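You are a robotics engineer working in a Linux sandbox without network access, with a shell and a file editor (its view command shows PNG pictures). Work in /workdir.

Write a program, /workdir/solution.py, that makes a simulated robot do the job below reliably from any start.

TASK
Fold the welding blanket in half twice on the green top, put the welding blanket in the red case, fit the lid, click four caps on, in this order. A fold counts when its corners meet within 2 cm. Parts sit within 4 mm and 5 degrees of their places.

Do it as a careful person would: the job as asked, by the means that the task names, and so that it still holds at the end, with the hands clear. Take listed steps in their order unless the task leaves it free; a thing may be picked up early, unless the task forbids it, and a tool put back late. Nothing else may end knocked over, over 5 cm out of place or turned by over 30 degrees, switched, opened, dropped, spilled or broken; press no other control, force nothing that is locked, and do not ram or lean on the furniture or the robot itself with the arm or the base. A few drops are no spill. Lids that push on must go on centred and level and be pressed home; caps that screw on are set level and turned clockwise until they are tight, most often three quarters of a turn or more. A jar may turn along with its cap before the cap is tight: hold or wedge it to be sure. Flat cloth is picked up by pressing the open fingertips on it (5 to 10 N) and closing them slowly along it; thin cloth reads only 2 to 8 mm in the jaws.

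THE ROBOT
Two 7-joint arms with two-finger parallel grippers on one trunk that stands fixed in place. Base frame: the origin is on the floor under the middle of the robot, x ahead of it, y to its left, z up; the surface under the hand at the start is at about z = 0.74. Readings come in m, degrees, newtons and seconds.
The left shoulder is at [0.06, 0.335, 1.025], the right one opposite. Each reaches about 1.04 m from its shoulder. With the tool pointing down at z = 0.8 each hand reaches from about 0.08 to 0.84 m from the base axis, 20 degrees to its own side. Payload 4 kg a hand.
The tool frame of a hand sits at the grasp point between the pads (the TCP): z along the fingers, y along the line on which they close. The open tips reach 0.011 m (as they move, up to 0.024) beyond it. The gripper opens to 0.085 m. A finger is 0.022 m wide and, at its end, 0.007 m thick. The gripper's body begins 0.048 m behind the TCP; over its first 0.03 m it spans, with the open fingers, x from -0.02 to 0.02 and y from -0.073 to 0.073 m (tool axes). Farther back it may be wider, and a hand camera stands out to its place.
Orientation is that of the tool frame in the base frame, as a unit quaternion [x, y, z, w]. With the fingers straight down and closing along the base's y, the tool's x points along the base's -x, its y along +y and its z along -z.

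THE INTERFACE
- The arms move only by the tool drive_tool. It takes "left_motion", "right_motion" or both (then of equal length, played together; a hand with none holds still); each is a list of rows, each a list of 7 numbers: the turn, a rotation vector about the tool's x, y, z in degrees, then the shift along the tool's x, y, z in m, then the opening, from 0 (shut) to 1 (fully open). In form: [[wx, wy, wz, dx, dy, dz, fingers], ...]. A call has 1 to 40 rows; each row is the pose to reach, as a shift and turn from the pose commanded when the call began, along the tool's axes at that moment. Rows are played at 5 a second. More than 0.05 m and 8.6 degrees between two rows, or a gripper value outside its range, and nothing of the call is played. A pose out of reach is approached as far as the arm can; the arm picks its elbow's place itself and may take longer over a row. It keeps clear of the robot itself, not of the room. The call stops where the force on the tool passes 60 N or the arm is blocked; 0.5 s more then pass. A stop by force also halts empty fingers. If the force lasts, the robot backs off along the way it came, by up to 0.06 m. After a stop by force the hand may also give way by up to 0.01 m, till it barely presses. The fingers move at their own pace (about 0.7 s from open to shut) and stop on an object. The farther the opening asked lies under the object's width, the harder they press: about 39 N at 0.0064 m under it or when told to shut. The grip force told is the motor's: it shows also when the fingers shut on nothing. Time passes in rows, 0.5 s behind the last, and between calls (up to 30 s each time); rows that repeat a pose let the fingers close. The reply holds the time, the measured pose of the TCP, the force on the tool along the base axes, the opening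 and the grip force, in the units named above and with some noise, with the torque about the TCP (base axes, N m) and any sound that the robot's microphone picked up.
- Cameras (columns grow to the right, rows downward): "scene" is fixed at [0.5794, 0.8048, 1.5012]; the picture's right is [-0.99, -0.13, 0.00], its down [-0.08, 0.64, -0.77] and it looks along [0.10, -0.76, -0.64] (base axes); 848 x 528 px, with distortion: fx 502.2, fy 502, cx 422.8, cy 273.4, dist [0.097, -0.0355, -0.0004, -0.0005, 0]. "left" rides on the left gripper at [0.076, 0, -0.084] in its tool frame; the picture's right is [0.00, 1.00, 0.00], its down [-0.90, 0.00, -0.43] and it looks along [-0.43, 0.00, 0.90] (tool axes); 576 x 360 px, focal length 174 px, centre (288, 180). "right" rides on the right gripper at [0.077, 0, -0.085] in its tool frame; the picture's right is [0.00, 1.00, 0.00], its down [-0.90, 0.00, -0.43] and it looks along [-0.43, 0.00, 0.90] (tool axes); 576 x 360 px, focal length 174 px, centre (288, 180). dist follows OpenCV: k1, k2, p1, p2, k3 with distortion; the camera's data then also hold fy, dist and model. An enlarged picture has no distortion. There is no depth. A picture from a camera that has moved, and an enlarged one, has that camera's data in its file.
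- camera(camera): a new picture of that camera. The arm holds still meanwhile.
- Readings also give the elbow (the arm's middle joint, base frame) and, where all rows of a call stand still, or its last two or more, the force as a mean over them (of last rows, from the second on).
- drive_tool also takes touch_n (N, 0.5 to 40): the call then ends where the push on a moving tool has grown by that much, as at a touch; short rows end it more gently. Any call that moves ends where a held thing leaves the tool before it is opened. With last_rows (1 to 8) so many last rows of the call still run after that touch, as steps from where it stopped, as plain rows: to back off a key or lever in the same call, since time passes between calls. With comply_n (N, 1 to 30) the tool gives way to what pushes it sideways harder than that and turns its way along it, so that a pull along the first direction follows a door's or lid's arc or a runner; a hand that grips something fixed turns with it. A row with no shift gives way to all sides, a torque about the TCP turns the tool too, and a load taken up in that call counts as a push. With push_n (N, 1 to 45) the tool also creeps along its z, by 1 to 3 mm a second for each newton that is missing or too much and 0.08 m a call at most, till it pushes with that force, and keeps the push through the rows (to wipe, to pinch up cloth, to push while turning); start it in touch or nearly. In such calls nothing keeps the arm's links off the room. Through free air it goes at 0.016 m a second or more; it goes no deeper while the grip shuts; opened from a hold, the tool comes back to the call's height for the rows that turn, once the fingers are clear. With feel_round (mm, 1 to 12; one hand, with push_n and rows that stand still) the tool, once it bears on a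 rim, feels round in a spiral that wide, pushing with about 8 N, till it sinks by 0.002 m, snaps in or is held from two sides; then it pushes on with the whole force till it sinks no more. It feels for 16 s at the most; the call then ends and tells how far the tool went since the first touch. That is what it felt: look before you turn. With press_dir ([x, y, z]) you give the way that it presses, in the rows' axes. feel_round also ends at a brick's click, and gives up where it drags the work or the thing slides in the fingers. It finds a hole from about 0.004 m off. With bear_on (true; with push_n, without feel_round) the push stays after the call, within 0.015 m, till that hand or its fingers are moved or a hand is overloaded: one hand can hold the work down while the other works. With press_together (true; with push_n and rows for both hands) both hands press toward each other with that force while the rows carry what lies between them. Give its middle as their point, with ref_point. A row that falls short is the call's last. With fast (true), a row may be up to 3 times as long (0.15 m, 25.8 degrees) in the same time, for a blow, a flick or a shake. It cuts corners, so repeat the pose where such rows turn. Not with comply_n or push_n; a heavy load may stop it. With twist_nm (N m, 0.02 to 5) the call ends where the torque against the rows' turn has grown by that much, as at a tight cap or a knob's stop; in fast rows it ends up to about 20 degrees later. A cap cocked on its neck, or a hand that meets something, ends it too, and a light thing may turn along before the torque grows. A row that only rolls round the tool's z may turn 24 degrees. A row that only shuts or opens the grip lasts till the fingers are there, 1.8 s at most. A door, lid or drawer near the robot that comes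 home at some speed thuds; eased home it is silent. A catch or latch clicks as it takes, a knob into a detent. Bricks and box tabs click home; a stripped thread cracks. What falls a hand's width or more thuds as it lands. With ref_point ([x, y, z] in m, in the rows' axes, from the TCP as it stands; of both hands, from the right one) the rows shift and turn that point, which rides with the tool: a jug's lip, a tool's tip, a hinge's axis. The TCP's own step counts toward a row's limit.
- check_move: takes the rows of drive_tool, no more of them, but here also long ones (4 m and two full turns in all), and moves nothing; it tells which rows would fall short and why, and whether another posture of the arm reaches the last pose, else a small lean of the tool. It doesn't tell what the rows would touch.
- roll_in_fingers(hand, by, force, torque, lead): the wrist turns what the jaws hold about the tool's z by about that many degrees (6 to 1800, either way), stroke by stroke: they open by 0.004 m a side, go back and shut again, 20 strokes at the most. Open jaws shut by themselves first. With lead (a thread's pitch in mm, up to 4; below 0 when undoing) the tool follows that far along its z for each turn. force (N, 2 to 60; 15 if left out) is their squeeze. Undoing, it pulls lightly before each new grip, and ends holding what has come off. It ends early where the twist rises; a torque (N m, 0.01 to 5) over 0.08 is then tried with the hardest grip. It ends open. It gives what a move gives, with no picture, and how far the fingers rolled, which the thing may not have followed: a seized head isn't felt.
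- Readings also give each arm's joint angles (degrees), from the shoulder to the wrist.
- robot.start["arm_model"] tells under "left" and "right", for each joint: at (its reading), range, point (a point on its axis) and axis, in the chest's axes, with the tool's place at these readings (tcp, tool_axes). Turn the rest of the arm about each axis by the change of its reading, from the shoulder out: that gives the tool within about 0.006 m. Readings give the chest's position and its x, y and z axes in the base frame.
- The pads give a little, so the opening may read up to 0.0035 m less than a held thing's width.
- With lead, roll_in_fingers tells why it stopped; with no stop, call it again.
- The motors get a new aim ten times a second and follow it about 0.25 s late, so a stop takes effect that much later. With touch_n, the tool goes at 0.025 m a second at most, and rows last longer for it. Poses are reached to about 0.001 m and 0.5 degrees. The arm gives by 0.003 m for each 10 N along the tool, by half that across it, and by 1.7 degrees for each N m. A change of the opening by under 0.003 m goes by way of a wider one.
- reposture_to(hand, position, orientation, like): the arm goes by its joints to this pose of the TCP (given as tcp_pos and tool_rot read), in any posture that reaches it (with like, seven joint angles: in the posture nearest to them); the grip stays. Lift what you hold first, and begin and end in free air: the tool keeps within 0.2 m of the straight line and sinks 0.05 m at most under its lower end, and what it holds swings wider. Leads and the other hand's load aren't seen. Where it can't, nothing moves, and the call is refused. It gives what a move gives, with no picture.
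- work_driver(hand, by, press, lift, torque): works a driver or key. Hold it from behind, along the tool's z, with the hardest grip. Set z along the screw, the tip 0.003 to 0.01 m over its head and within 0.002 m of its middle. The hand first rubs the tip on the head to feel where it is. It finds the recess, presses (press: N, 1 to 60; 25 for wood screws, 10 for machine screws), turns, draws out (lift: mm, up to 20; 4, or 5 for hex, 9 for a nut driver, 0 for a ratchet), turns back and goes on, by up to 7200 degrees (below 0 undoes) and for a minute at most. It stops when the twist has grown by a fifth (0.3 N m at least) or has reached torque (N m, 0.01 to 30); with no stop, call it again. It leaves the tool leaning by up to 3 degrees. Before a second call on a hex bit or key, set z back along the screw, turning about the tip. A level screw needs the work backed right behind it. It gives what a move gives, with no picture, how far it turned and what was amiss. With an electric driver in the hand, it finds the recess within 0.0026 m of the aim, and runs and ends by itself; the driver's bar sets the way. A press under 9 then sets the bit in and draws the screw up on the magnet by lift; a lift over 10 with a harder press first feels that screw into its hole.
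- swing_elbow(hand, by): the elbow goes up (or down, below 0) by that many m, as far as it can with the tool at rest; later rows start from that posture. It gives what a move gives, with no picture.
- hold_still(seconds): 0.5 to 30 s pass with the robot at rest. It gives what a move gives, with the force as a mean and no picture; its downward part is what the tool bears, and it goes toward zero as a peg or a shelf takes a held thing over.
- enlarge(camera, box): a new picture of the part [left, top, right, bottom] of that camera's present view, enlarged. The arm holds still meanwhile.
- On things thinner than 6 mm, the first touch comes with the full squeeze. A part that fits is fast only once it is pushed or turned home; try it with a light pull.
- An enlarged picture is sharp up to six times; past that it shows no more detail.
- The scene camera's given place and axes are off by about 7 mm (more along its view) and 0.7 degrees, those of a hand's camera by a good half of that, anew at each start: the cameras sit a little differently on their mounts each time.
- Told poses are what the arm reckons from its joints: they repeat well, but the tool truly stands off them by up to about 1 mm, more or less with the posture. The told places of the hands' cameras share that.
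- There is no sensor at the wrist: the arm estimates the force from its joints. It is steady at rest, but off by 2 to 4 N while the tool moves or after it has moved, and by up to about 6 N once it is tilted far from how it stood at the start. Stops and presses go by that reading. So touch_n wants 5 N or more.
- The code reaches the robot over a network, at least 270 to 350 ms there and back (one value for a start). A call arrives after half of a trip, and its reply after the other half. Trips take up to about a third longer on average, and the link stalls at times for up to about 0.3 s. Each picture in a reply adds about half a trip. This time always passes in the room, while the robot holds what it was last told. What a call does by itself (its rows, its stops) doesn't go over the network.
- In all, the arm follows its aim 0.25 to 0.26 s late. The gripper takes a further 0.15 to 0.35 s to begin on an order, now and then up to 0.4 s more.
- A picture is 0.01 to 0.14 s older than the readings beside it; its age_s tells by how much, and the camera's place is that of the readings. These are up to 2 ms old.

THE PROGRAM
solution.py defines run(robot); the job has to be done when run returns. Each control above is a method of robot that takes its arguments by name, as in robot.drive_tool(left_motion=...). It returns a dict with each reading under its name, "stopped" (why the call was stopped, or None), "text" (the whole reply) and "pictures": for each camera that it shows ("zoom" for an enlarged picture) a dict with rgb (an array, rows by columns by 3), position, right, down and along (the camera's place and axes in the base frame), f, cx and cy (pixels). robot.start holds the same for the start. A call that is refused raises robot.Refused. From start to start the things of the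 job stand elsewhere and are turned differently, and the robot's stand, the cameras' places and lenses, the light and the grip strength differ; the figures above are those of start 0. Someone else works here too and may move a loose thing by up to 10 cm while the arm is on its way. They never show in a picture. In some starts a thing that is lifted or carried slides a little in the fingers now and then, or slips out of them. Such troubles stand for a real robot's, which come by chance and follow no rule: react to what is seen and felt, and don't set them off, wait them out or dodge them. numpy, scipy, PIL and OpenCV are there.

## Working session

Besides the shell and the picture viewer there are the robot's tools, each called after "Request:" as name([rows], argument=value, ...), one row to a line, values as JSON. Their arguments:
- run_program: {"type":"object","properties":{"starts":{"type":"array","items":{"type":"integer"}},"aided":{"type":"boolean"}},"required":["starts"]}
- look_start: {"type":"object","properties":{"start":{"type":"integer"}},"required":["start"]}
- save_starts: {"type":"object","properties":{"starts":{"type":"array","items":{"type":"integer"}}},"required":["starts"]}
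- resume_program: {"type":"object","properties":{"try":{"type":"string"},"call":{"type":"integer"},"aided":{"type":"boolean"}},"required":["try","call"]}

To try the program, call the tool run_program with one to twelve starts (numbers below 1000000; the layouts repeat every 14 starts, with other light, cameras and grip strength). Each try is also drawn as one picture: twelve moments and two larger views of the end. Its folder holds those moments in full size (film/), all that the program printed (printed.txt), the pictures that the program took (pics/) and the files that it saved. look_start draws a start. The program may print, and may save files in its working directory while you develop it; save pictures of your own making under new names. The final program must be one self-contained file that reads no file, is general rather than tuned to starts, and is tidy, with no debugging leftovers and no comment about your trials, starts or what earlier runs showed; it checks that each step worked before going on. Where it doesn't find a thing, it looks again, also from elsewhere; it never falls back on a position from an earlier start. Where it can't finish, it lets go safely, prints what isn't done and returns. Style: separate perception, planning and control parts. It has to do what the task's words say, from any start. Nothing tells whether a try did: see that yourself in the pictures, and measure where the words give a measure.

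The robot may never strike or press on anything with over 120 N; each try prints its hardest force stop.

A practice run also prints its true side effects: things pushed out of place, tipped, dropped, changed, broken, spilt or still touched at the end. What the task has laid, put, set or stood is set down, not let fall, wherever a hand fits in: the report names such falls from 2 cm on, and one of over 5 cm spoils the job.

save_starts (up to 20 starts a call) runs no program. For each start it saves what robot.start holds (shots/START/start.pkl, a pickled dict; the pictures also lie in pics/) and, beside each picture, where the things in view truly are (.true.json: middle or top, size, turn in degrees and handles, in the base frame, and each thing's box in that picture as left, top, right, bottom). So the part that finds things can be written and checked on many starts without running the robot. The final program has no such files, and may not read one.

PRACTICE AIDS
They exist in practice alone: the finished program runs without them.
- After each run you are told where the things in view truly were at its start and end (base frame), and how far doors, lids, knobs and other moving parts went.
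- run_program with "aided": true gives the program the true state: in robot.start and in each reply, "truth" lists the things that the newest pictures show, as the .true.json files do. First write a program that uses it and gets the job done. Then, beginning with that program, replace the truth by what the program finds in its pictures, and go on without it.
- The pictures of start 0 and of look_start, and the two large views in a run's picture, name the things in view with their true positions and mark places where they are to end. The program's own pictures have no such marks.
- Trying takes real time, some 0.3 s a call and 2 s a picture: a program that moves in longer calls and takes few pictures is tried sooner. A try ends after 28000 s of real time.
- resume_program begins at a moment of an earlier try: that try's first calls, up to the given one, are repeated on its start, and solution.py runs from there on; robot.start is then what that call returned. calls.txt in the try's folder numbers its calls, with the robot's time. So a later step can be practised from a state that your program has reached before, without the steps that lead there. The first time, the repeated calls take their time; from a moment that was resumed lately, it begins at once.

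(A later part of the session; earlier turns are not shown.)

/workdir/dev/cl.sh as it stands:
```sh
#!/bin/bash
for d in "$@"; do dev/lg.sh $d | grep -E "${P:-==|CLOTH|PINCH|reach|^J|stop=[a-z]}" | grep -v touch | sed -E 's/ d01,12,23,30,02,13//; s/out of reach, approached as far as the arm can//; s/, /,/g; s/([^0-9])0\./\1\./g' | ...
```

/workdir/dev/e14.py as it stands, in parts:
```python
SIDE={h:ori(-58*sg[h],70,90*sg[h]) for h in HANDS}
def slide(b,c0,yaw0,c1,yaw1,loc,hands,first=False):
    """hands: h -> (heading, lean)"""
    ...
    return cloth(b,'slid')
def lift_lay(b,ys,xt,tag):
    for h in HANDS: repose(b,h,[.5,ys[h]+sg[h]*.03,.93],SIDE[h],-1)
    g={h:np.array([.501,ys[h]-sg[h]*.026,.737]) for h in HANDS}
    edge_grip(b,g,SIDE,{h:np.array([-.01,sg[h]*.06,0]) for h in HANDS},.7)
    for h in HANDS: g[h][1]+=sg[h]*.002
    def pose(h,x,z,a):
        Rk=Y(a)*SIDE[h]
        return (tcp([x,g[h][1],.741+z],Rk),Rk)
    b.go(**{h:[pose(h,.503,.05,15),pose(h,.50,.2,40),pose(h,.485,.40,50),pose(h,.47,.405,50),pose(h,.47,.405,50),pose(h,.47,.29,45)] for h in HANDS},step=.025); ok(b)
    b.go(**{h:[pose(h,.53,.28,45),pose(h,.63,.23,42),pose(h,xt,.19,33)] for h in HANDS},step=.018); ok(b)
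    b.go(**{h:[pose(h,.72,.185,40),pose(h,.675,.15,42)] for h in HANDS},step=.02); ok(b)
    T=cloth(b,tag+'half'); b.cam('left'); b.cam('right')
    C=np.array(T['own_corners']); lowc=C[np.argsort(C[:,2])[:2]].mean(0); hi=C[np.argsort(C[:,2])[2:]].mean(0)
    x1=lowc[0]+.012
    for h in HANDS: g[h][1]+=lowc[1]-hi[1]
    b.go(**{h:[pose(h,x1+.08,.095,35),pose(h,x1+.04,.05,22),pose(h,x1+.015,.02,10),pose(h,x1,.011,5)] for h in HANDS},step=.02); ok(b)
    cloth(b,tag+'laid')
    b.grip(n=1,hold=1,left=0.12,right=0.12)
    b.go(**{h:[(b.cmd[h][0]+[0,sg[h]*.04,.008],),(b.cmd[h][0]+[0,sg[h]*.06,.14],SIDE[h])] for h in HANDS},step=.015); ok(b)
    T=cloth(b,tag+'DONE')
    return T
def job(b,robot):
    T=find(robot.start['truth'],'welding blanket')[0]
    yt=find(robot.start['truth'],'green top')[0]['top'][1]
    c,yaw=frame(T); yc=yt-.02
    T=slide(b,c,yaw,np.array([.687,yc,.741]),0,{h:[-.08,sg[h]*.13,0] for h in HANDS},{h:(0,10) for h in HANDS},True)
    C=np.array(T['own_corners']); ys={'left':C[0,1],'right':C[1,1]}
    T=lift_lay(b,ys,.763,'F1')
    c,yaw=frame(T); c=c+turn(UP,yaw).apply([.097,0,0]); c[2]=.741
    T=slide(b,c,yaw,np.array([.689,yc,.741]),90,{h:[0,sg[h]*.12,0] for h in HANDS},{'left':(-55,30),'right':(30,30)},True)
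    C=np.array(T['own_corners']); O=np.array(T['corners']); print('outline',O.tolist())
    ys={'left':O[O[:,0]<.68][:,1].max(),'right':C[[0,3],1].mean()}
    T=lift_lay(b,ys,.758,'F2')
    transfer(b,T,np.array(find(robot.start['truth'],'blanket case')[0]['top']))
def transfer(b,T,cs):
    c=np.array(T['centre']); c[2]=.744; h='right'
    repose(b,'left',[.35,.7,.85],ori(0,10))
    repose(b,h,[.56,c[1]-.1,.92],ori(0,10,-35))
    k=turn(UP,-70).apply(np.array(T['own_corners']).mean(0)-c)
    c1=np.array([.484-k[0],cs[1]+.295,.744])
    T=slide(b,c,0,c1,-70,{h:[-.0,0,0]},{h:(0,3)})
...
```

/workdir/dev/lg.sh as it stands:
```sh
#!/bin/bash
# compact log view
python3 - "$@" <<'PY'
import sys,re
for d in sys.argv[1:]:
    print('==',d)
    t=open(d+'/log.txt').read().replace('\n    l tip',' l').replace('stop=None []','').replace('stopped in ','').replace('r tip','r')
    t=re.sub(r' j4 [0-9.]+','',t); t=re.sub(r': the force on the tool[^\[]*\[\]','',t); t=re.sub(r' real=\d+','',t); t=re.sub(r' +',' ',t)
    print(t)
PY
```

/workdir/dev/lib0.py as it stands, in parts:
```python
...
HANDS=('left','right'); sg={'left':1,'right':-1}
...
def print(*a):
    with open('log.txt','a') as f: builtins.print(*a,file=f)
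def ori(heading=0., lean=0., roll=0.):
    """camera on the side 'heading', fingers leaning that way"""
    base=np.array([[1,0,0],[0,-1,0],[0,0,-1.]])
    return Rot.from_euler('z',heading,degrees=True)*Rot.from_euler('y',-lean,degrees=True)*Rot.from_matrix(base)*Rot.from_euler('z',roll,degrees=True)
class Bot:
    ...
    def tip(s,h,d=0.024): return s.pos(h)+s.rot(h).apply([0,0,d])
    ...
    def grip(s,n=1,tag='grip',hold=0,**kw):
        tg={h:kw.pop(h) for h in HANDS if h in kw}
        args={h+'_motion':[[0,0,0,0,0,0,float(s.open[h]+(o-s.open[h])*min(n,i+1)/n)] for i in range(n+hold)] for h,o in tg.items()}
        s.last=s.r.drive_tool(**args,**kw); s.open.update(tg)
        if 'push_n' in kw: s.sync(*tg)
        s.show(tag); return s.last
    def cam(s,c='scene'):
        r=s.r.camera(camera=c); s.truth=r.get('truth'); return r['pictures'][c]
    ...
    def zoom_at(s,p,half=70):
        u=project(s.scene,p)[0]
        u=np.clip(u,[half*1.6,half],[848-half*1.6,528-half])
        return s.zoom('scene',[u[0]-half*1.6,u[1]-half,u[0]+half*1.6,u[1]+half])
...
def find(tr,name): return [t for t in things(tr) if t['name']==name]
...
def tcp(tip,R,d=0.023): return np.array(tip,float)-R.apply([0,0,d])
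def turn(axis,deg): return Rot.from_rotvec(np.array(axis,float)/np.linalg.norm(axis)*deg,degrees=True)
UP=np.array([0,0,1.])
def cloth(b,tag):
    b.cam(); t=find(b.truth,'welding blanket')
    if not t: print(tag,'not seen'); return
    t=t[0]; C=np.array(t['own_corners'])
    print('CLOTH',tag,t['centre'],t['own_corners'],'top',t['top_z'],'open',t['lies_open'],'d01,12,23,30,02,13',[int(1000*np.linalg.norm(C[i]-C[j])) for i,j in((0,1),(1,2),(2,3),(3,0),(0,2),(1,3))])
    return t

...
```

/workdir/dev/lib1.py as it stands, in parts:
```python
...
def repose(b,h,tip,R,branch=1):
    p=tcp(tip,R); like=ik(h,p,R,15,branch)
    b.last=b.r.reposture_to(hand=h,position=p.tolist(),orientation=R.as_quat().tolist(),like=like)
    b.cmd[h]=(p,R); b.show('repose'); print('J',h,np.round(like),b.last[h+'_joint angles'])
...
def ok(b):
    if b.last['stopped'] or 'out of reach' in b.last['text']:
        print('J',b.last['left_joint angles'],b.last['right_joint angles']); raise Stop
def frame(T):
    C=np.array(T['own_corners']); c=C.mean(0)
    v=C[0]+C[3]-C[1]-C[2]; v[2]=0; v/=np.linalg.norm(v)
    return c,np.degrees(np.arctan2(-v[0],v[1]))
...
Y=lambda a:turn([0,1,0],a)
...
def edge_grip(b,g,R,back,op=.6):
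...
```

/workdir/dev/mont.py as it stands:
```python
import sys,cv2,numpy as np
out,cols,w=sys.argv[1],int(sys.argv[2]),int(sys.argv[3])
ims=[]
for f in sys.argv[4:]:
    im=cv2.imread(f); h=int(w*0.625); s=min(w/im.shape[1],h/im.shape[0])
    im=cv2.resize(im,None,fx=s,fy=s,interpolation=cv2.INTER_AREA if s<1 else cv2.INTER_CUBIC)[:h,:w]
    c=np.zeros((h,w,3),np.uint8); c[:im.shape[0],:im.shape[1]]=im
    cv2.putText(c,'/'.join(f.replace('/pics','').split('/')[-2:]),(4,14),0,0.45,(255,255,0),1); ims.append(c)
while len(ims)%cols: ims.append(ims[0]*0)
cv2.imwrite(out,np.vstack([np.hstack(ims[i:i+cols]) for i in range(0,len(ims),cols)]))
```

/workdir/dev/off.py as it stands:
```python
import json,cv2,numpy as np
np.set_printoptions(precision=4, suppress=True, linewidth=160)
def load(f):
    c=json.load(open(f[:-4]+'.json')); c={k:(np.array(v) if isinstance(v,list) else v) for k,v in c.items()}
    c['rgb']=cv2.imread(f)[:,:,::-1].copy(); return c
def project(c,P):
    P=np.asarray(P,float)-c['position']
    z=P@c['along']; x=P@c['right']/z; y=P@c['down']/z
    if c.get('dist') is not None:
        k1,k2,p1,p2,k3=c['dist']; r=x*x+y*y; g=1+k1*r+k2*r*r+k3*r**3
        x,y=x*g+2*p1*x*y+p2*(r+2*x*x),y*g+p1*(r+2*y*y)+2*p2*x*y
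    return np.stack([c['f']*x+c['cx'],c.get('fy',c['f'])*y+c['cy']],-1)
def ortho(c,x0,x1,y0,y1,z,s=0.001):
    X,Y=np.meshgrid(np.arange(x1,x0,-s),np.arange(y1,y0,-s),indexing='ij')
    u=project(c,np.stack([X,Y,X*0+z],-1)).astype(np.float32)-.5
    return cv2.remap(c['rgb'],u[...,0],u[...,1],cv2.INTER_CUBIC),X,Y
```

```bash
cd /workdir; python3 - <<'E'
s=open('dev/e14.py').read()
s=s[:s.index('def lift_lay(')]
s+='''
def lift_lay(b,ys,xt,tag):
    for h in HANDS: repose(b,h,[.5,ys[h]+sg[h]*.03,.93],SIDE[h],-1)
    g={h:np.array([.4995,ys[h]-sg[h]*.026,.737]) for h in HANDS}
    edge_grip(b,g,SIDE,{h:np.array([-.01,sg[h]*.06,0]) for h in HANDS},.7)
    for h in HANDS: g[h][1]+=sg[h]*.002
    def pose(h,x,z,a):
        Rk=Y(a)*SIDE[h]
        return (tcp([x,g[h][1],.741+z],Rk),Rk)
    b.go(**{h:[pose(h,.503,.05,15),pose(h,.50,.2,40),pose(h,.485,.40,50),pose(h,.47,.405,50),pose(h,.47,.405,50),pose(h,.47,.29,45)] for h in HANDS},step=.025); ok(b)
    b.go(**{h:[pose(h,.53,.28,45),pose(h,.63,.23,42),pose(h,xt-.02,.19,33)] for h in HANDS},step=.018); ok(b)
    T=cloth(b,tag+'drag'); b.cam('left'); b.cam('right')
    C=np.array(T['own_corners']); lowc=C[np.argsort(C[:,2])[:2]]
    xt=xt-.02+max(0,.524-lowc[:,0].mean()+np.maximum(0,.74-lowc[:,2]).mean()*.3)
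    b.go(**{h:[pose(h,xt,.19,33),pose(h,.72,.185,40),pose(h,.675,.15,42),pose(h,.615,.095,35)] for h in HANDS},step=.02); ok(b)
    T=cloth(b,tag+'half'); b.cam('left'); b.cam('right')
    C=np.array(T['own_corners']); lowc=C[np.argsort(C[:,2])[:2]]; hi=C[np.argsort(C[:,2])[2:]]
    x1={h:lowc[np.argmax(sg[h]*lowc[:,1]),0]+.012 if tag=='F1' else lowc[:,0].mean()+.012 for h in HANDS}
    for h in HANDS: g[h][1]+=lowc[:,1].mean()-hi[:,1].mean()
    b.go(**{h:[pose(h,x1[h]+.04,.055,25),pose(h,x1[h]+.014,.03,14),pose(h,x1[h],.011,5)] for h in HANDS},step=.02); ok(b)
    cloth(b,tag+'laid')
    b.go(**{h:[(b.cmd[h][0]+[0,0,.006],None,.2)]*3 for h in HANDS})
    b.go(**{h:[(b.cmd[h][0]+[-.025,sg[h]*.035,.0],),(b.cmd[h][0]+[-.03,sg[h]*.06,.14],SIDE[h])] for h in HANDS},step=.015); ok(b)
    T=cloth(b,tag+'DONE')
    return T
def job(b,robot):
    T=find(robot.start['truth'],'welding blanket')[0]
    yt=find(robot.start['truth'],'green top')[0]['top'][1]
    c,yaw=frame(T); yc=yt-.02
    T=slide(b,c,yaw,np.array([.685,yc,.741]),0,{h:[-.08,sg[h]*.13,0] for h in HANDS},{h:(0,10) for h in HANDS},True)
    C=np.array(T['own_corners']); ys={'left':C[0,1],'right':C[1,1]}
    T=lift_lay(b,ys,.758,'F1')
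    c,yaw=frame(T); c=c+turn(UP,yaw).apply([.097,0,0]); c[2]=.741
    T=slide(b,c,yaw,np.array([.689,yc,.741]),90,{h:[0,sg[h]*.12,0] for h in HANDS},{'left':(-55,30),'right':(30,30)},True)
    C=np.array(T['own_corners']); O=np.array(T['corners']); print('outline',O.tolist())
    ys={'left':O[O[:,0]<.68][:,1].max(),'right':C[[0,3],1].mean()}
    T=lift_lay(b,ys,.748,'F2')
    cs=np.array([.715,yt-.385,.744])
    take(b,T,cs); carry(b,cs)
GG={'left':ori(-53,70,90),'right':ori(38,70,-90)}
def take(b,T,cs):
    c=np.array(T['centre']); c[2]=.744; h='right'
    b.go(left=(b.cmd['left'][0]+[0,.12,.05],))
    repose(b,h,[.56,c[1]-.1,.92],ori(0,10))
    k=np.array(T['own_corners']).mean(0)-c
    c1=np.array([.488-k[0],c[1],.744])
    T=slide(b,c,0,c1,0,{h:[-.02,0,0]},{h:(0,3)})
    C=np.array(T['own_corners']); O=np.array(T['corners'])
    ys={'left':O[O[:,0]<.6][:,1].max(),'right':C[:,1].mean()}
    g={'left':np.array([.4995,ys['left']-.024,.737]),'right':np.array([.502,ys['right']+.022,.737])}
    repose(b,h,g[h]+[0,-.05,.17],GG[h],-1)
    edge_grip(b,g,GG,{'left':np.array([-.01,.06,0]),'right':np.array([-.015,-.055,0])},.7)
    cloth(b,'gripped')
def carry(b,cs):
    g={h:b.tip(h,.023) for h in HANDS}; dy=cs[1]+.088-g['left'][1]
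    def pose(h,x,z,al,ar,f=1):
        a=al if h=='left' else ar
        while True:
            R=Y(a)*GG[h]; q=tcp([x+(.008*f if h=='right' else 0),g[h][1]+dy*f,.741+z],R)
            if np.linalg.norm(q-R.apply([0,0,.3095])-[.06,sg[h]*.335,1.025])<.728 or a<-20: return q,R
            a-=1
    def go(P,**kw): b.go(**{h:[pose(h,*p) for p in P] for h in HANDS},**kw); ok(b); print('J',b.last['left_joint angles'],b.last['right_joint angles'])
    go([(.503,.03,8,8,0),(.53,.12,25,25,0),(.60,.22,25,25,0),(.63,.28,25,25,0),(.68,.28,25,25),(.78,.27,20,20)],step=.02,turn=5)
    cloth(b,'hang'); b.cam('right')
    go([(.785,.19,20,22),(.755,.15,25,30),(.70,.10,35,42),(.66,.062,42,52)],step=.012,turn=5)
    cloth(b,'laid'); b.cam('right'); b.cam('left')
    b.grip(n=1,hold=1,left=.2,right=.2)
    b.go(**{h:[(b.cmd[h][0]+b.cmd[h][1].apply([0,0,-.05]),),(b.cmd[h][0]+b.cmd[h][1].apply([0,0,-.05])+[-.04,0,.06],)] for h in HANDS},step=.01); ok(b)
    b.go(left=([.5,.25,.95],GG['left']))
    repose(b,'right',cs+[-.04,0,.16],ori(0,20)); b.grip(right=1)
    cloth(b,'DONE'); b.cam('right'); b.zoom_at(cs,45)
'''
open('dev/e16.py','w').write(s)
E
cat dev/lib0.py dev/lib1.py dev/e16.py > solution.py
```

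```text
(no output)
```

Request:
run_program(starts=[8,3], aided=true)

```text
start 8: the program ran to its end; ended at 232 s after 82 calls; force stops 0; side effects: none; picture: runs/026_start8/film.png
truly, at the start (base frame, m): welding blanket middle [0.738, -0.114, 0.741], its own corners [[0.53, 0.087, 0.741], [0.542, -0.314, 0.741], [0.939, -0.309, 0.741], [0.927, 0.093, 0.741]], 100% lying open; green top top [0.87, -0.1, 0.74], turned -90.0 degrees; blanket case top [0.715, -0.485, 0.744], turned -90.0 degrees; case lid middle [0.765, 0.308, 0.758], turned -170.0 degrees; black cap middle [0.56, 0.137, 0.748], turned -68.0 degrees; black cap middle [0.554, 0.212, 0.748], turned 72.0 degrees; black cap middle [0.578, 0.337, 0.748], turned -155.0 degrees; black cap middle [0.541, 0.418, 0.748], turned -119.0 degrees; red case middle [0.715, -0.485, 0.773], turned -90.0 degrees
truly, at the end (base frame, m): welding blanket middle [0.713, -0.471, 0.75], its own corners [[0.643, -0.577, 0.751], [0.626, -0.567, 0.745], [0.624, -0.572, 0.747], [0.64, -0.567, 0.749]], 26% lying open; green top top [0.87, -0.1, 0.74], turned -90.0 degrees; blanket case top [0.713, -0.484, 0.744], turned -89.0 degrees; case lid middle [0.765, 0.308, 0.758], turned -170.0 degrees; black cap middle [0.56, 0.137, 0.748], turned -68.0 degrees; black cap middle [0.554, 0.212, 0.748], turned 72.0 degrees; black cap middle [0.578, 0.337, 0.748], turned -155.0 degrees; black cap middle [0.541, 0.418, 0.748], turned -119.0 degrees; red case middle [0.713, -0.484, 0.773], turned -89.0 degrees

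start 3: the program ran to its end; ended at 74 s after 25 calls; force stops 1, the hardest at 60 N; side effects: weld blanket is still touched; picture: runs/026_start3/film.png
truly, at the start (base frame, m): welding blanket middle [0.76, 0.0, 0.741], its own corners [[0.55, 0.2, 0.741], [0.563, -0.201, 0.741], [0.961, -0.194, 0.741], [0.948, 0.207, 0.741]], 100% lying open; green top top [0.87, 0.0, 0.74], turned -90.0 degrees; blanket case top [0.715, -0.385, 0.744], turned -90.0 degrees; case lid middle [0.761, 0.382, 0.758], turned -86.0 degrees; black cap middle [0.566, 0.231, 0.748], turned 158.0 degrees; black cap middle [0.544, 0.284, 0.748], turned 124.0 degrees; black cap middle [0.531, 0.501, 0.748], turned 142.0 degrees; black cap middle [0.568, 0.396, 0.748], turned -152.0 degrees; red case middle [0.715, -0.385, 0.773], turned -90.0 degrees
truly, at the end (base frame, m): welding blanket middle [0.628, -0.032, 0.743], its own corners [[0.534, 0.166, 0.771], [0.553, -0.229, 0.771], [0.544, -0.234, 0.741], [0.527, 0.167, 0.741]], 51% lying open; green top top [0.87, 0.0, 0.74], turned -90.0 degrees; blanket case top [0.715, -0.385, 0.744], turned -90.0 degrees; case lid middle [0.761, 0.382, 0.758], turned -86.0 degrees; black cap middle [0.566, 0.231, 0.748], turned 158.0 degrees; black cap middle [0.544, 0.284, 0.748], turned 124.0 degrees; black cap middle [0.531, 0.501, 0.748], turned 142.0 degrees; red case middle [0.715, -0.385, 0.773], turned -90.0 degrees
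```

```bash
cd /workdir; P='==|CLOTH|PINCH\]|reach|short|stop=[a-z]' dev/cl.sh runs/026_start*; ls runs/026_start8/pics/*.png | tail -12
```

```text
== runs/026_start3
CLOTH slid [.689,-.022,.74] [[.491,.184,.727],[.495,-.217,.726],[.885,-.22,.741],[.883,.179,.741]] top .746 open 1.0 [401,390,399,392,564,554]
[PINCH] t=53.2 l [.5008 .1546 .7422] F[3.9,-3.7,6.7] w .0019 35.8 | r [ .5004 -.1887 .7397] F[-.9,3.0,3.3] w .0015 35.1 |
CLOTH F1drag [.641,-.026,.801] [[.732,.181,.945],[.736,-.214,.943],[.496,-.229,.713],[.498,.168,.701]] top .945 open .67 [395,332,397,338,526,511]
CLOTH F1half [.644,-.026,.759] [[.61,.182,.851],[.613,-.214,.849],[.544,-.234,.741],[.527,.167,.741]] top .851 open .54 [396,129,401,138,435,405]
[go] t=73.5 stop=row 7 (right hand): the force on the tool passed its limit ['stops so far: 1,the hardest at 60 N'] l [.5445 .1403 .7589] F[1.2,-2.8,-1.5] w .0015 35.6 | r [ .5597 -.2041 .7596] F[-1.9,1.0,-1.0] w .0015 34.8 |
CLOTH stop [.628,-.032,.743] [[.534,.166,.771],[.553,-.229,.771],[.544,-.234,.741],[.527,.167,.741]] top .771 open .51 [395,31,401,30,401,397]
== runs/026_start8
CLOTH slid [.689,-.123,.74] [[.491,.083,.726],[.495,-.318,.726],[.884,-.321,.741],[.882,.079,.741]] top .746 open 1.0 [401,389,400,391,563,554]
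[PINCH] t=54.8 l [.501 .0529 .7429] F[2.9,-3.4,8.8] w .0021 37.5 | r [ .5001 -.2884 .7397] F[-6.0,2.8,5.5] w .0016 37.9 |
CLOTH F1drag [.641,-.127,.803] [[.732,.082,.946],[.734,-.315,.946],[.49,-.33,.72],[.5,.066,.699]] top .946 open .66 [397,332,396,339,528,510]
CLOTH F1half [.647,-.127,.76] [[.609,.082,.851],[.612,-.316,.851],[.55,-.334,.741],[.532,.066,.741]] top .851 open .53 [398,127,400,135,434,405]
CLOTH F1laid [.634,-.131,.745] [[.532,.066,.77],[.565,-.33,.784],[.55,-.334,.741],[.532,.066,.741]] top .784 open .52 [397,45,400,29,401,399]
CLOTH F1DONE [.633,-.13,.742] [[.525,.067,.743],[.55,-.328,.743],[.55,-.334,.741],[.532,.066,.741]] top .756 open .52 [395,6,400,7,401,394]
CLOTH slid [.696,-.126,.742] [[.489,-.213,.737],[.882,-.228,.743],[.886,-.229,.741],[.491,-.206,.735]] top .757 open .51 [393,4,395,7,397,391]
[PINCH] t=133.9 l [ .5016 -.0524 .7437] F[4.0,-3.8,9.4] w .0021 37.6 | r [ .5001 -.1798 .7421] F[-3.3,5.5,9.7] w .0029 37.6 |
CLOTH F2drag [.638,-.134,.799] [[.724,-.211,.948],[.495,-.24,.714],[.493,-.243,.714],[.723,-.203,.945]] top .948 open .33 [328,3,328,8,330,326]
CLOTH F2half [.646,-.134,.76] [[.612,-.211,.853],[.542,-.247,.741],[.536,-.249,.743],[.61,-.203,.85]] top .853 open .3 [136,6,137,8,138,135]
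CLOTH F2laid [.627,-.152,.746] [[.544,-.252,.776],[.533,-.246,.741],[.527,-.247,.743],[.545,-.244,.772]] top .776 open .27 [37,6,34,9,37,33]
CLOTH F2DONE [.626,-.151,.744] [[.541,-.253,.746],[.533,-.245,.741],[.527,-.247,.743],[.54,-.243,.744]] top .767 open .27 [12,6,13,10,15,7]
CLOTH slid [.583,-.151,.743] [[.498,-.253,.743],[.491,-.245,.732],[.487,-.247,.73],[.496,-.243,.741]] top .767 open .27 [15,4,14,10,18,10]
[PINCH] t=194.4 l [ .5003 -.0791 .7424] F[1.1,-2.1,6.3] w .0047 38.2 | r [ .5034 -.2216 .7432] F[-1.7,3.0,13.3] w .0044 37.2 |
CLOTH gripped [.576,-.15,.744] [[.496,-.254,.754],[.489,-.242,.75],[.485,-.245,.753],[.495,-.244,.75]] top .767 open .26 [14,5,10,10,14,6]
CLOTH hang [.804,-.471,.945] [[.785,-.572,1.023],[.776,-.56,1.023],[.774,-.563,1.027],[.783,-.562,1.021]] top 1.027 open .09 [14,5,10,10,14,7]
CLOTH laid [.719,-.47,.765] [[.672,-.572,.814],[.664,-.56,.819],[.664,-.563,.824],[.669,-.562,.814]] top .828 open .22 [15,5,11,10,15,7]
CLOTH DONE [.713,-.471,.75] [[.643,-.577,.751],[.626,-.567,.745],[.624,-.572,.747],[.64,-.567,.749]] top .776 open .26 [20,5,16,10,20,14]
runs/026_start8/pics/067_scene.png
runs/026_start8/pics/070_scene.png
runs/026_start8/pics/079_scene.png
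runs/026_start8/pics/085_scene.png
runs/026_start8/pics/087_scene.png
runs/026_start8/pics/088_right.png
runs/026_start8/pics/090_scene.png
runs/026_start8/pics/091_right.png
runs/026_start8/pics/092_left.png
runs/026_start8/pics/099_scene.png
runs/026_start8/pics/100_right.png
runs/026_start8/pics/101_zoom.png
```

```bash
cd /workdir; p=runs/026_start8/pics; python3 dev/mont.py /tmp/m.png 3 480 $p/087_scene.png $p/088_right.png $p/091_right.png $p/092_left.png $p/100_right.png $p/101_zoom.png; ls $p/*.png | xargs -n1 basename | tr '\n' ' '
```

```text
000_left.png 000_right.png 000_scene.png 001_scene.png 013_scene.png 025_scene.png 026_left.png 027_right.png 029_scene.png 030_left.png 031_right.png 033_scene.png 036_scene.png 048_scene.png 059_scene.png 060_left.png 061_right.png 063_scene.png 064_left.png 065_right.png 067_scene.png 070_scene.png 079_scene.png 085_scene.png 087_scene.png 088_right.png 090_scene.png 091_right.png 092_left.png 099_scene.png 100_right.png 101_zoom.png 
```

View /tmp/m.png

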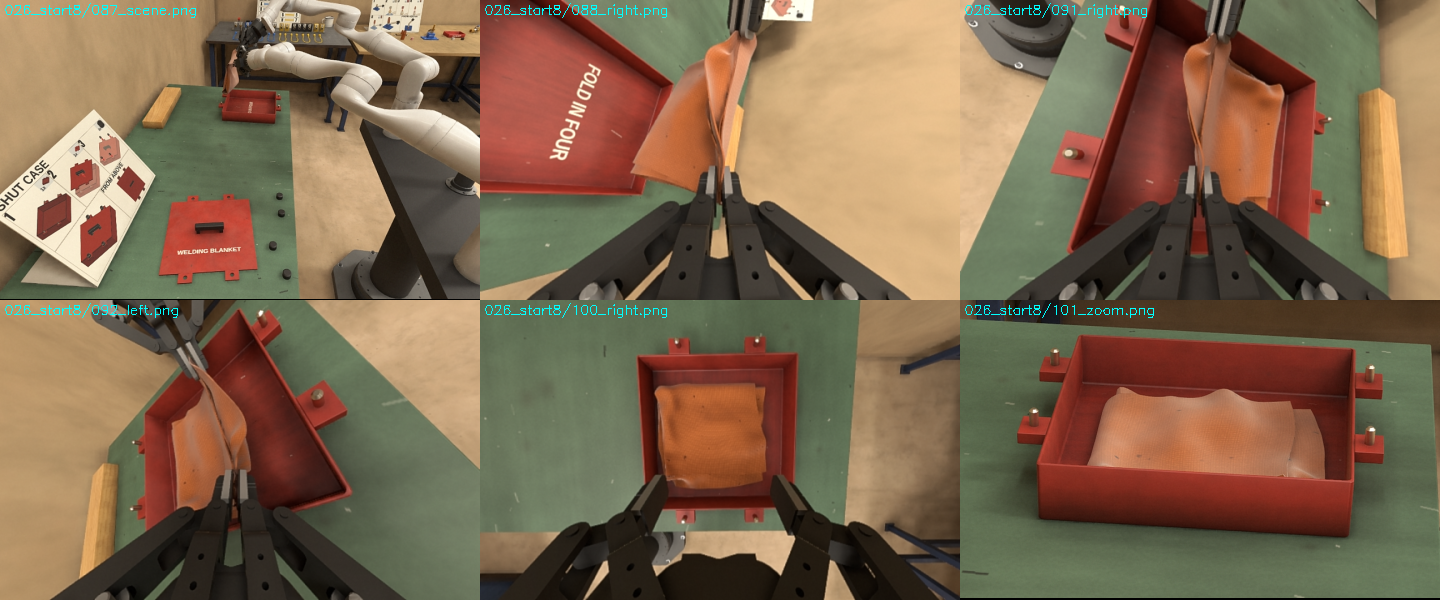

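```bash
cd /workdir; P=. dev/cl.sh runs/026_start8 | grep -B1 -A2 -E "laid" | grep -v CLOTH; P=. dev/cl.sh runs/026_start8 | tail -12 | grep -v CLOTH;  P=. dev/cl.sh runs/021_start1 runs/021_start2 | grep -B1 -E "F.laid" | grep -v CLOTH; p=runs/026_start8/pics; python3 dev/mont.py /tmp/m.png 2 576 $p/026_left.png $p/027_right.png $p/030_left.png $p/031_right.png $p/064_left.png $p/065_right.png
```

```text
[go] t=74.4 l [.5438 .0396 .758 ] F[3.2,-1.4,11.6] w .0016 38.4 | r [ .5732 -.3044 .77 ] F[15.5,8.0,34.7] w .0016 37.7 |
[go] t=76.2 l [.5435 .0398 .7613] F[1.5,-1.6,7.2] w .0161 .1 | r [ .5647 -.3116 .7624] F[-1.0,-2.4,13.4] w .0169 .0 |
[go] t=79.7 l [.5148 .1011 .8986] F[1.4,-.8,.2] w .0169 .0 | r [ .5328 -.3702 .8989] F[-4.4,.1,4.0] w .0169 .1 |
--
[go] t=153.3 l [ .5528 -.0918 .7618] F[1.5,-3.3,16.7] w .0016 37.3 | r [ .5542 -.2212 .7615] F[3.1,4.7,22.1] w .0023 37.8 |
[go] t=155.2 l [ .5515 -.0908 .7633] F[1.3,-1.6,8.8] w .0164 .0 | r [ .5526 -.2236 .7625] F[-2.8,2.0,12.8] w .0172 .0 |
[go] t=158.6 l [ .5221 -.0281 .8985] F[1.4,.6,1.1] w .0169 .1 | r [ .522 -.2853 .899 ] F[-4.5,-1.0,4.5] w .0177 .1 |
--
J [34.1,85.8,-53.3,23.2,23.4,36.2,87.1] [-54.5,84.2,-80.6,44.7,41.9,83.1,122.6]
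[grip] t=213.0 l [ .66 -.3978 .8015] F[1.1,.5,2.2] w .0172 .0 | r [ .6683 -.5407 .8023] F[-1.5,-1.1,2.8] w .0172 .1 |
[go] t=216.6 l [ .6099 -.3604 .893 ] F[1.5,1.4,.8] w .0172 .0 | r [ .6185 -.5685 .9024] F[-1.8,.4,1.6] w .0172 .1 |
J [36.2,77.0,-47.0,18.2,35.5,21.5,99.6] [-52.8,76.5,-92.7,38.6,37.0,72.3,135.6]
[go] t=210.0 l [ .6597 -.3978 .801 ] F[2.1,-.4,2.2] w .0044 37.6 | r [ .6682 -.5396 .8019] F[-1.0,.2,1.8] w .0039 38.1 |
J [34.1,85.8,-53.3,23.2,23.4,36.2,87.1] [-54.5,84.2,-80.6,44.7,41.9,83.1,122.6]
[grip] t=213.0 l [ .66 -.3978 .8015] F[1.1,.5,2.2] w .0172 .0 | r [ .6683 -.5407 .8023] F[-1.5,-1.1,2.8] w .0172 .1 |
[go] t=216.6 l [ .6099 -.3604 .893 ] F[1.5,1.4,.8] w .0172 .0 | r [ .6185 -.5685 .9024] F[-1.8,.4,1.6] w .0172 .1 |
[go] t=221.3 l [.5131 .2322 .9412] F[1.9,-.4,.4] w .0172 .1 | r [ .6188 -.5691 .9015] F[-4.0,-.1,2.3] w .0172 .0 |
[repose] t=228.0 l [.5132 .2321 .9412] F[1.5,1.5,-.5] w .0172 .0 | r [ .6756 -.4844 .903 ] F[-1.2,-.2,3.2] w .0172 .1 |
J right [-30. 38. -23. 82. 14. 43. 5.] [-30.9,38.5,-23.6,81.4,13.9,43.6,5.8]
[grip] t=230.0 l [.5132 .2321 .9412] F[1.6,1.7,-.5] w .0172 .2 | r [ .6756 -.4845 .9031] F[-1.4,.0,3.2] w .0853 .1 |
[go] t=71.8 l [.5424 .2351 .7576] F[-.3,-3.5,11.5] w .0015 37.5 | r [ .5417 -.1119 .7567] F[-2.4,2.9,8.6] w .0015 37.6 |
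--
[go] t=151.6 l [.5577 .1396 .762 ] F[9.3,-8.5,17.2] w .0023 37.9 | r [.5578 .0129 .7631] F[6.6,7.0,13.4] w .0023 37.9 |
--
[go] t=75.8 l [.5438 .0985 .7576] F[.7,-.3,16.9] w .0016 43.9 | r [ .5442 -.2489 .758 ] F[2.0,2.8,18.9] w .0016 42.6 |
--
[go] t=150.4 l [ .561 -.0256 .7629] F[8.8,-10.8,19.3] w .0026 43.8 | r [ .5637 -.1514 .7635] F[11.0,9.2,21.5] w .0026 43.9 |
```

View /tmp/m.png

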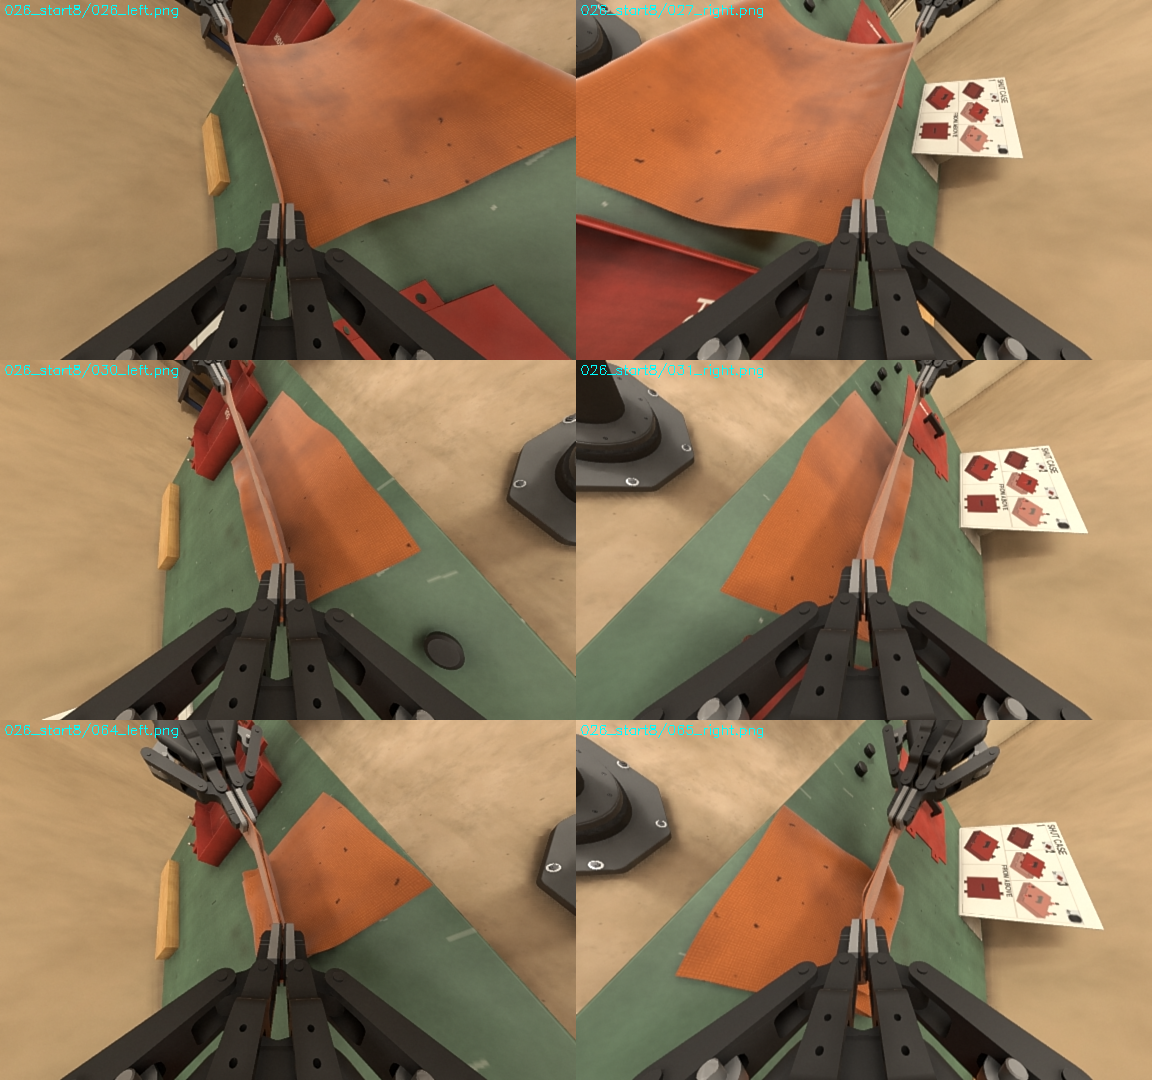

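```bash
cd /workdir; cat > /tmp/col.py <<'E'
import sys; sys.path.insert(0,'dev')
from off import *
import pickle
ims=[]
for s in range(20):
    st=pickle.load(open(f'shots/{s}/start.pkl','rb'))
    T={t['name']:t for t in json.load(open(f'shots/{s}/pics/000_scene.true.json'))['things']}
    for c in('left','right'):
        T.update({t['name']:t for t in json.load(open(f'shots/{s}/pics/000_{c}.true.json'))['things']})
    for c in('left','right'):
        p={k:(np.array(v) if isinstance(v,(list,tuple)) else v) for k,v in st['pictures'][c].items()}
        def col(P,r=.012):
            g=np.array([[P[0]+a,P[1]+b,P[2]] for a in np.linspace(-r,r,7) for b in np.linspace(-r,r,7)])
            u=project(p,g).astype(int)
            if (u<0).any() or (u>=[576,360]).any(): return ' '*22
            v=np.median(p['rgb'][u[:,1],u[:,0]],0)+1
            return f'{v[1]:4.0f} {np.log(v[0]/v[1]):5.2f} {np.log(v[1]/v[2]):5.2f}      '
        b=np.array(T['welding blanket']['centre']); yt=T['green top']['top'][1]
        red=np.array(T['case lid']['centre'])+[-.06,-.06,-.014] if c=='left' else np.array([.78,yt-.385,.744])
        print(f'{s:2d}',c[0],col([1.02,yt,.74]),col(b),col(red),col([.6,.75 if c=='left' else -.75,0]))
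        if s<12 and c=='left': ims.append(cv2.resize(p['rgb'][:,:,::-1],(384,240),interpolation=cv2.INTER_AREA))
cv2.imwrite('/tmp/m.png',np.vstack([np.hstack(ims[i:i+4]) for i in range(0,12,4)]))
print({k:(type(v),getattr(v,'shape',v)) for k,v in st['pictures']['left'].items()})
E
python3 /tmp/col.py
```

```text
 0 l  143 -0.17  0.31         95  0.05  0.14         85  0.93  0.25        184  0.17  0.28      
 0 r  140 -0.37  0.19        122  0.34  0.41         64 -0.10  0.05         39 -0.11 -0.17      
 1 l  113 -0.15  0.38        120  0.50  0.46         69  1.03  0.32         57  0.21  0.19      
 1 r  122 -0.17  0.34        117  0.51  0.46         35  0.29  0.34        153  0.18  0.33      
 2 l  111 -0.19  0.29        106  0.48  0.44        122  0.45  0.15        165  0.16  0.27      
 2 r  118 -0.17  0.28        103  0.57  0.52         41  0.22  0.22         62  0.12  0.05      
 3 l   31  0.18  0.22        105  0.51  0.36         94  0.56  0.17        117 -0.08  0.21      
 3 r  115 -0.16  0.28         98  0.60  0.47         53  0.94  0.26         61  0.18  0.14      
 4 l   89 -0.13  0.36         83  0.54  0.47        126  0.34  0.25        129  0.22  0.33      
 4 r   98 -0.14  0.32         85  0.59  0.57         35  0.21  0.26         84  0.20  0.17      
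 5 l  117 -0.21  0.27        105  0.03  0.09         73  0.96  0.23        169  0.13  0.25      
 5 r  103 -0.10  0.33         88  0.63  0.55         85  0.13  0.11         79  0.24  0.12      
 6 l  127 -0.15  0.30        131  0.09  0.11         78  1.00  0.26        116  0.16  0.07      
 6 r  120 -0.17  0.33        108  0.54  0.49        120  0.09  0.14        127  0.18  0.23      
 7 l   30  0.21  0.31        117  0.48  0.44         67  1.02  0.33        177  0.18  0.29      
 7 r  135 -0.19  0.34        117  0.52  0.50         62  0.28  0.24         51  0.15  0.08      
 8 l  113 -0.16  0.32        115  0.50  0.40         68  1.03  0.27        175  0.18  0.26      
 8 r   64 -0.06  0.29        115  0.53  0.47         57  0.10  0.15         45  0.09 -0.04      
 9 l   24  0.26  0.34        103  0.52  0.46         78  0.83  0.28         95  0.15  0.15      
 9 r   97 -0.23  0.30         22  0.37  0.45         30  0.24  0.31        136  0.15  0.26      
10 l  109 -0.12  0.32        113  0.56  0.42         69  1.02  0.26        170  0.22  0.28      
10 r   94 -0.16  0.28         88  0.59  0.51         37  0.28  0.11         34  0.14 -0.11      
11 l   38  0.05  0.24         93  0.53  0.46        107  0.55  0.22        158  0.18  0.30      
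11 r  110 -0.14  0.29         30  0.51  0.46         35  0.34  0.26         72  0.11 -0.01      
12 l  111 -0.18  0.30        109  0.08  0.09         75  0.90  0.26        175  0.18  0.25      
12 r  105 -0.15  0.32         95  0.59  0.49        111  0.11  0.10         42  0.11 -0.05      
13 l  110 -0.14  0.34        102  0.57  0.47         71  1.05  0.29        174  0.22  0.29      
13 r   34  0.19  0.19         90  0.60  0.55         47  0.41  0.21         39  0.17  0.03      
14 l  100 -0.25  0.27         24  0.19  0.41         63  0.96  0.21        156  0.12  0.25      
14 r  121 -0.19  0.23        100  0.55  0.46        124  0.06  0.05         41  0.07 -0.20      
15 l   95 -0.11  0.33        106  0.12  0.13         85  0.68  0.25         39  0.21  0.14      
15 r   37  0.15  0.18        113  0.50  0.41         22  0.24  0.20        144  0.20  0.29      
16 l   94 -0.07  0.32         92  0.61  0.50        124  0.50  0.21        152  0.27  0.33      
16 r  105 -0.18  0.28         93  0.57  0.51        116  0.08  0.10         37  0.05 -0.13      
17 l   61  0.14  0.24        126  0.53  0.45        155  0.40  0.23        177  0.20  0.33      
17 r  105 -0.14  0.34         94  0.56  0.52        120  0.11  0.14         88  0.17  0.10      
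18 l   98 -0.22  0.20         87  0.50  0.32        114  0.42  0.09        131  0.15  0.20      
18 r   96 -0.18  0.23         81  0.58  0.42         83  0.07  0.05        130  0.19  0.22      
19 l   30  0.13  0.18        123  0.44  0.36         76  0.95  0.20        143 -0.12  0.21      
19 r  129 -0.20  0.29        110  0.53  0.47         89  0.09  0.12         42  0.02 -0.17      
{'position': (<class 'numpy.ndarray'>, (3,)), 'right': (<class 'numpy.ndarray'>, (3,)), 'down': (<class 'numpy.ndarray'>, (3,)), 'along': (<class 'numpy.ndarray'>, (3,)), 'f': (<class 'float'>, 174.0), 'cx': (<class 'float'>, 288.0), 'cy': (<class 'float'>, 180.0), 'age_s': (<class 'float'>, 0.036), 'rgb': (<class 'numpy.ndarray'>, (360, 576, 3))}
```

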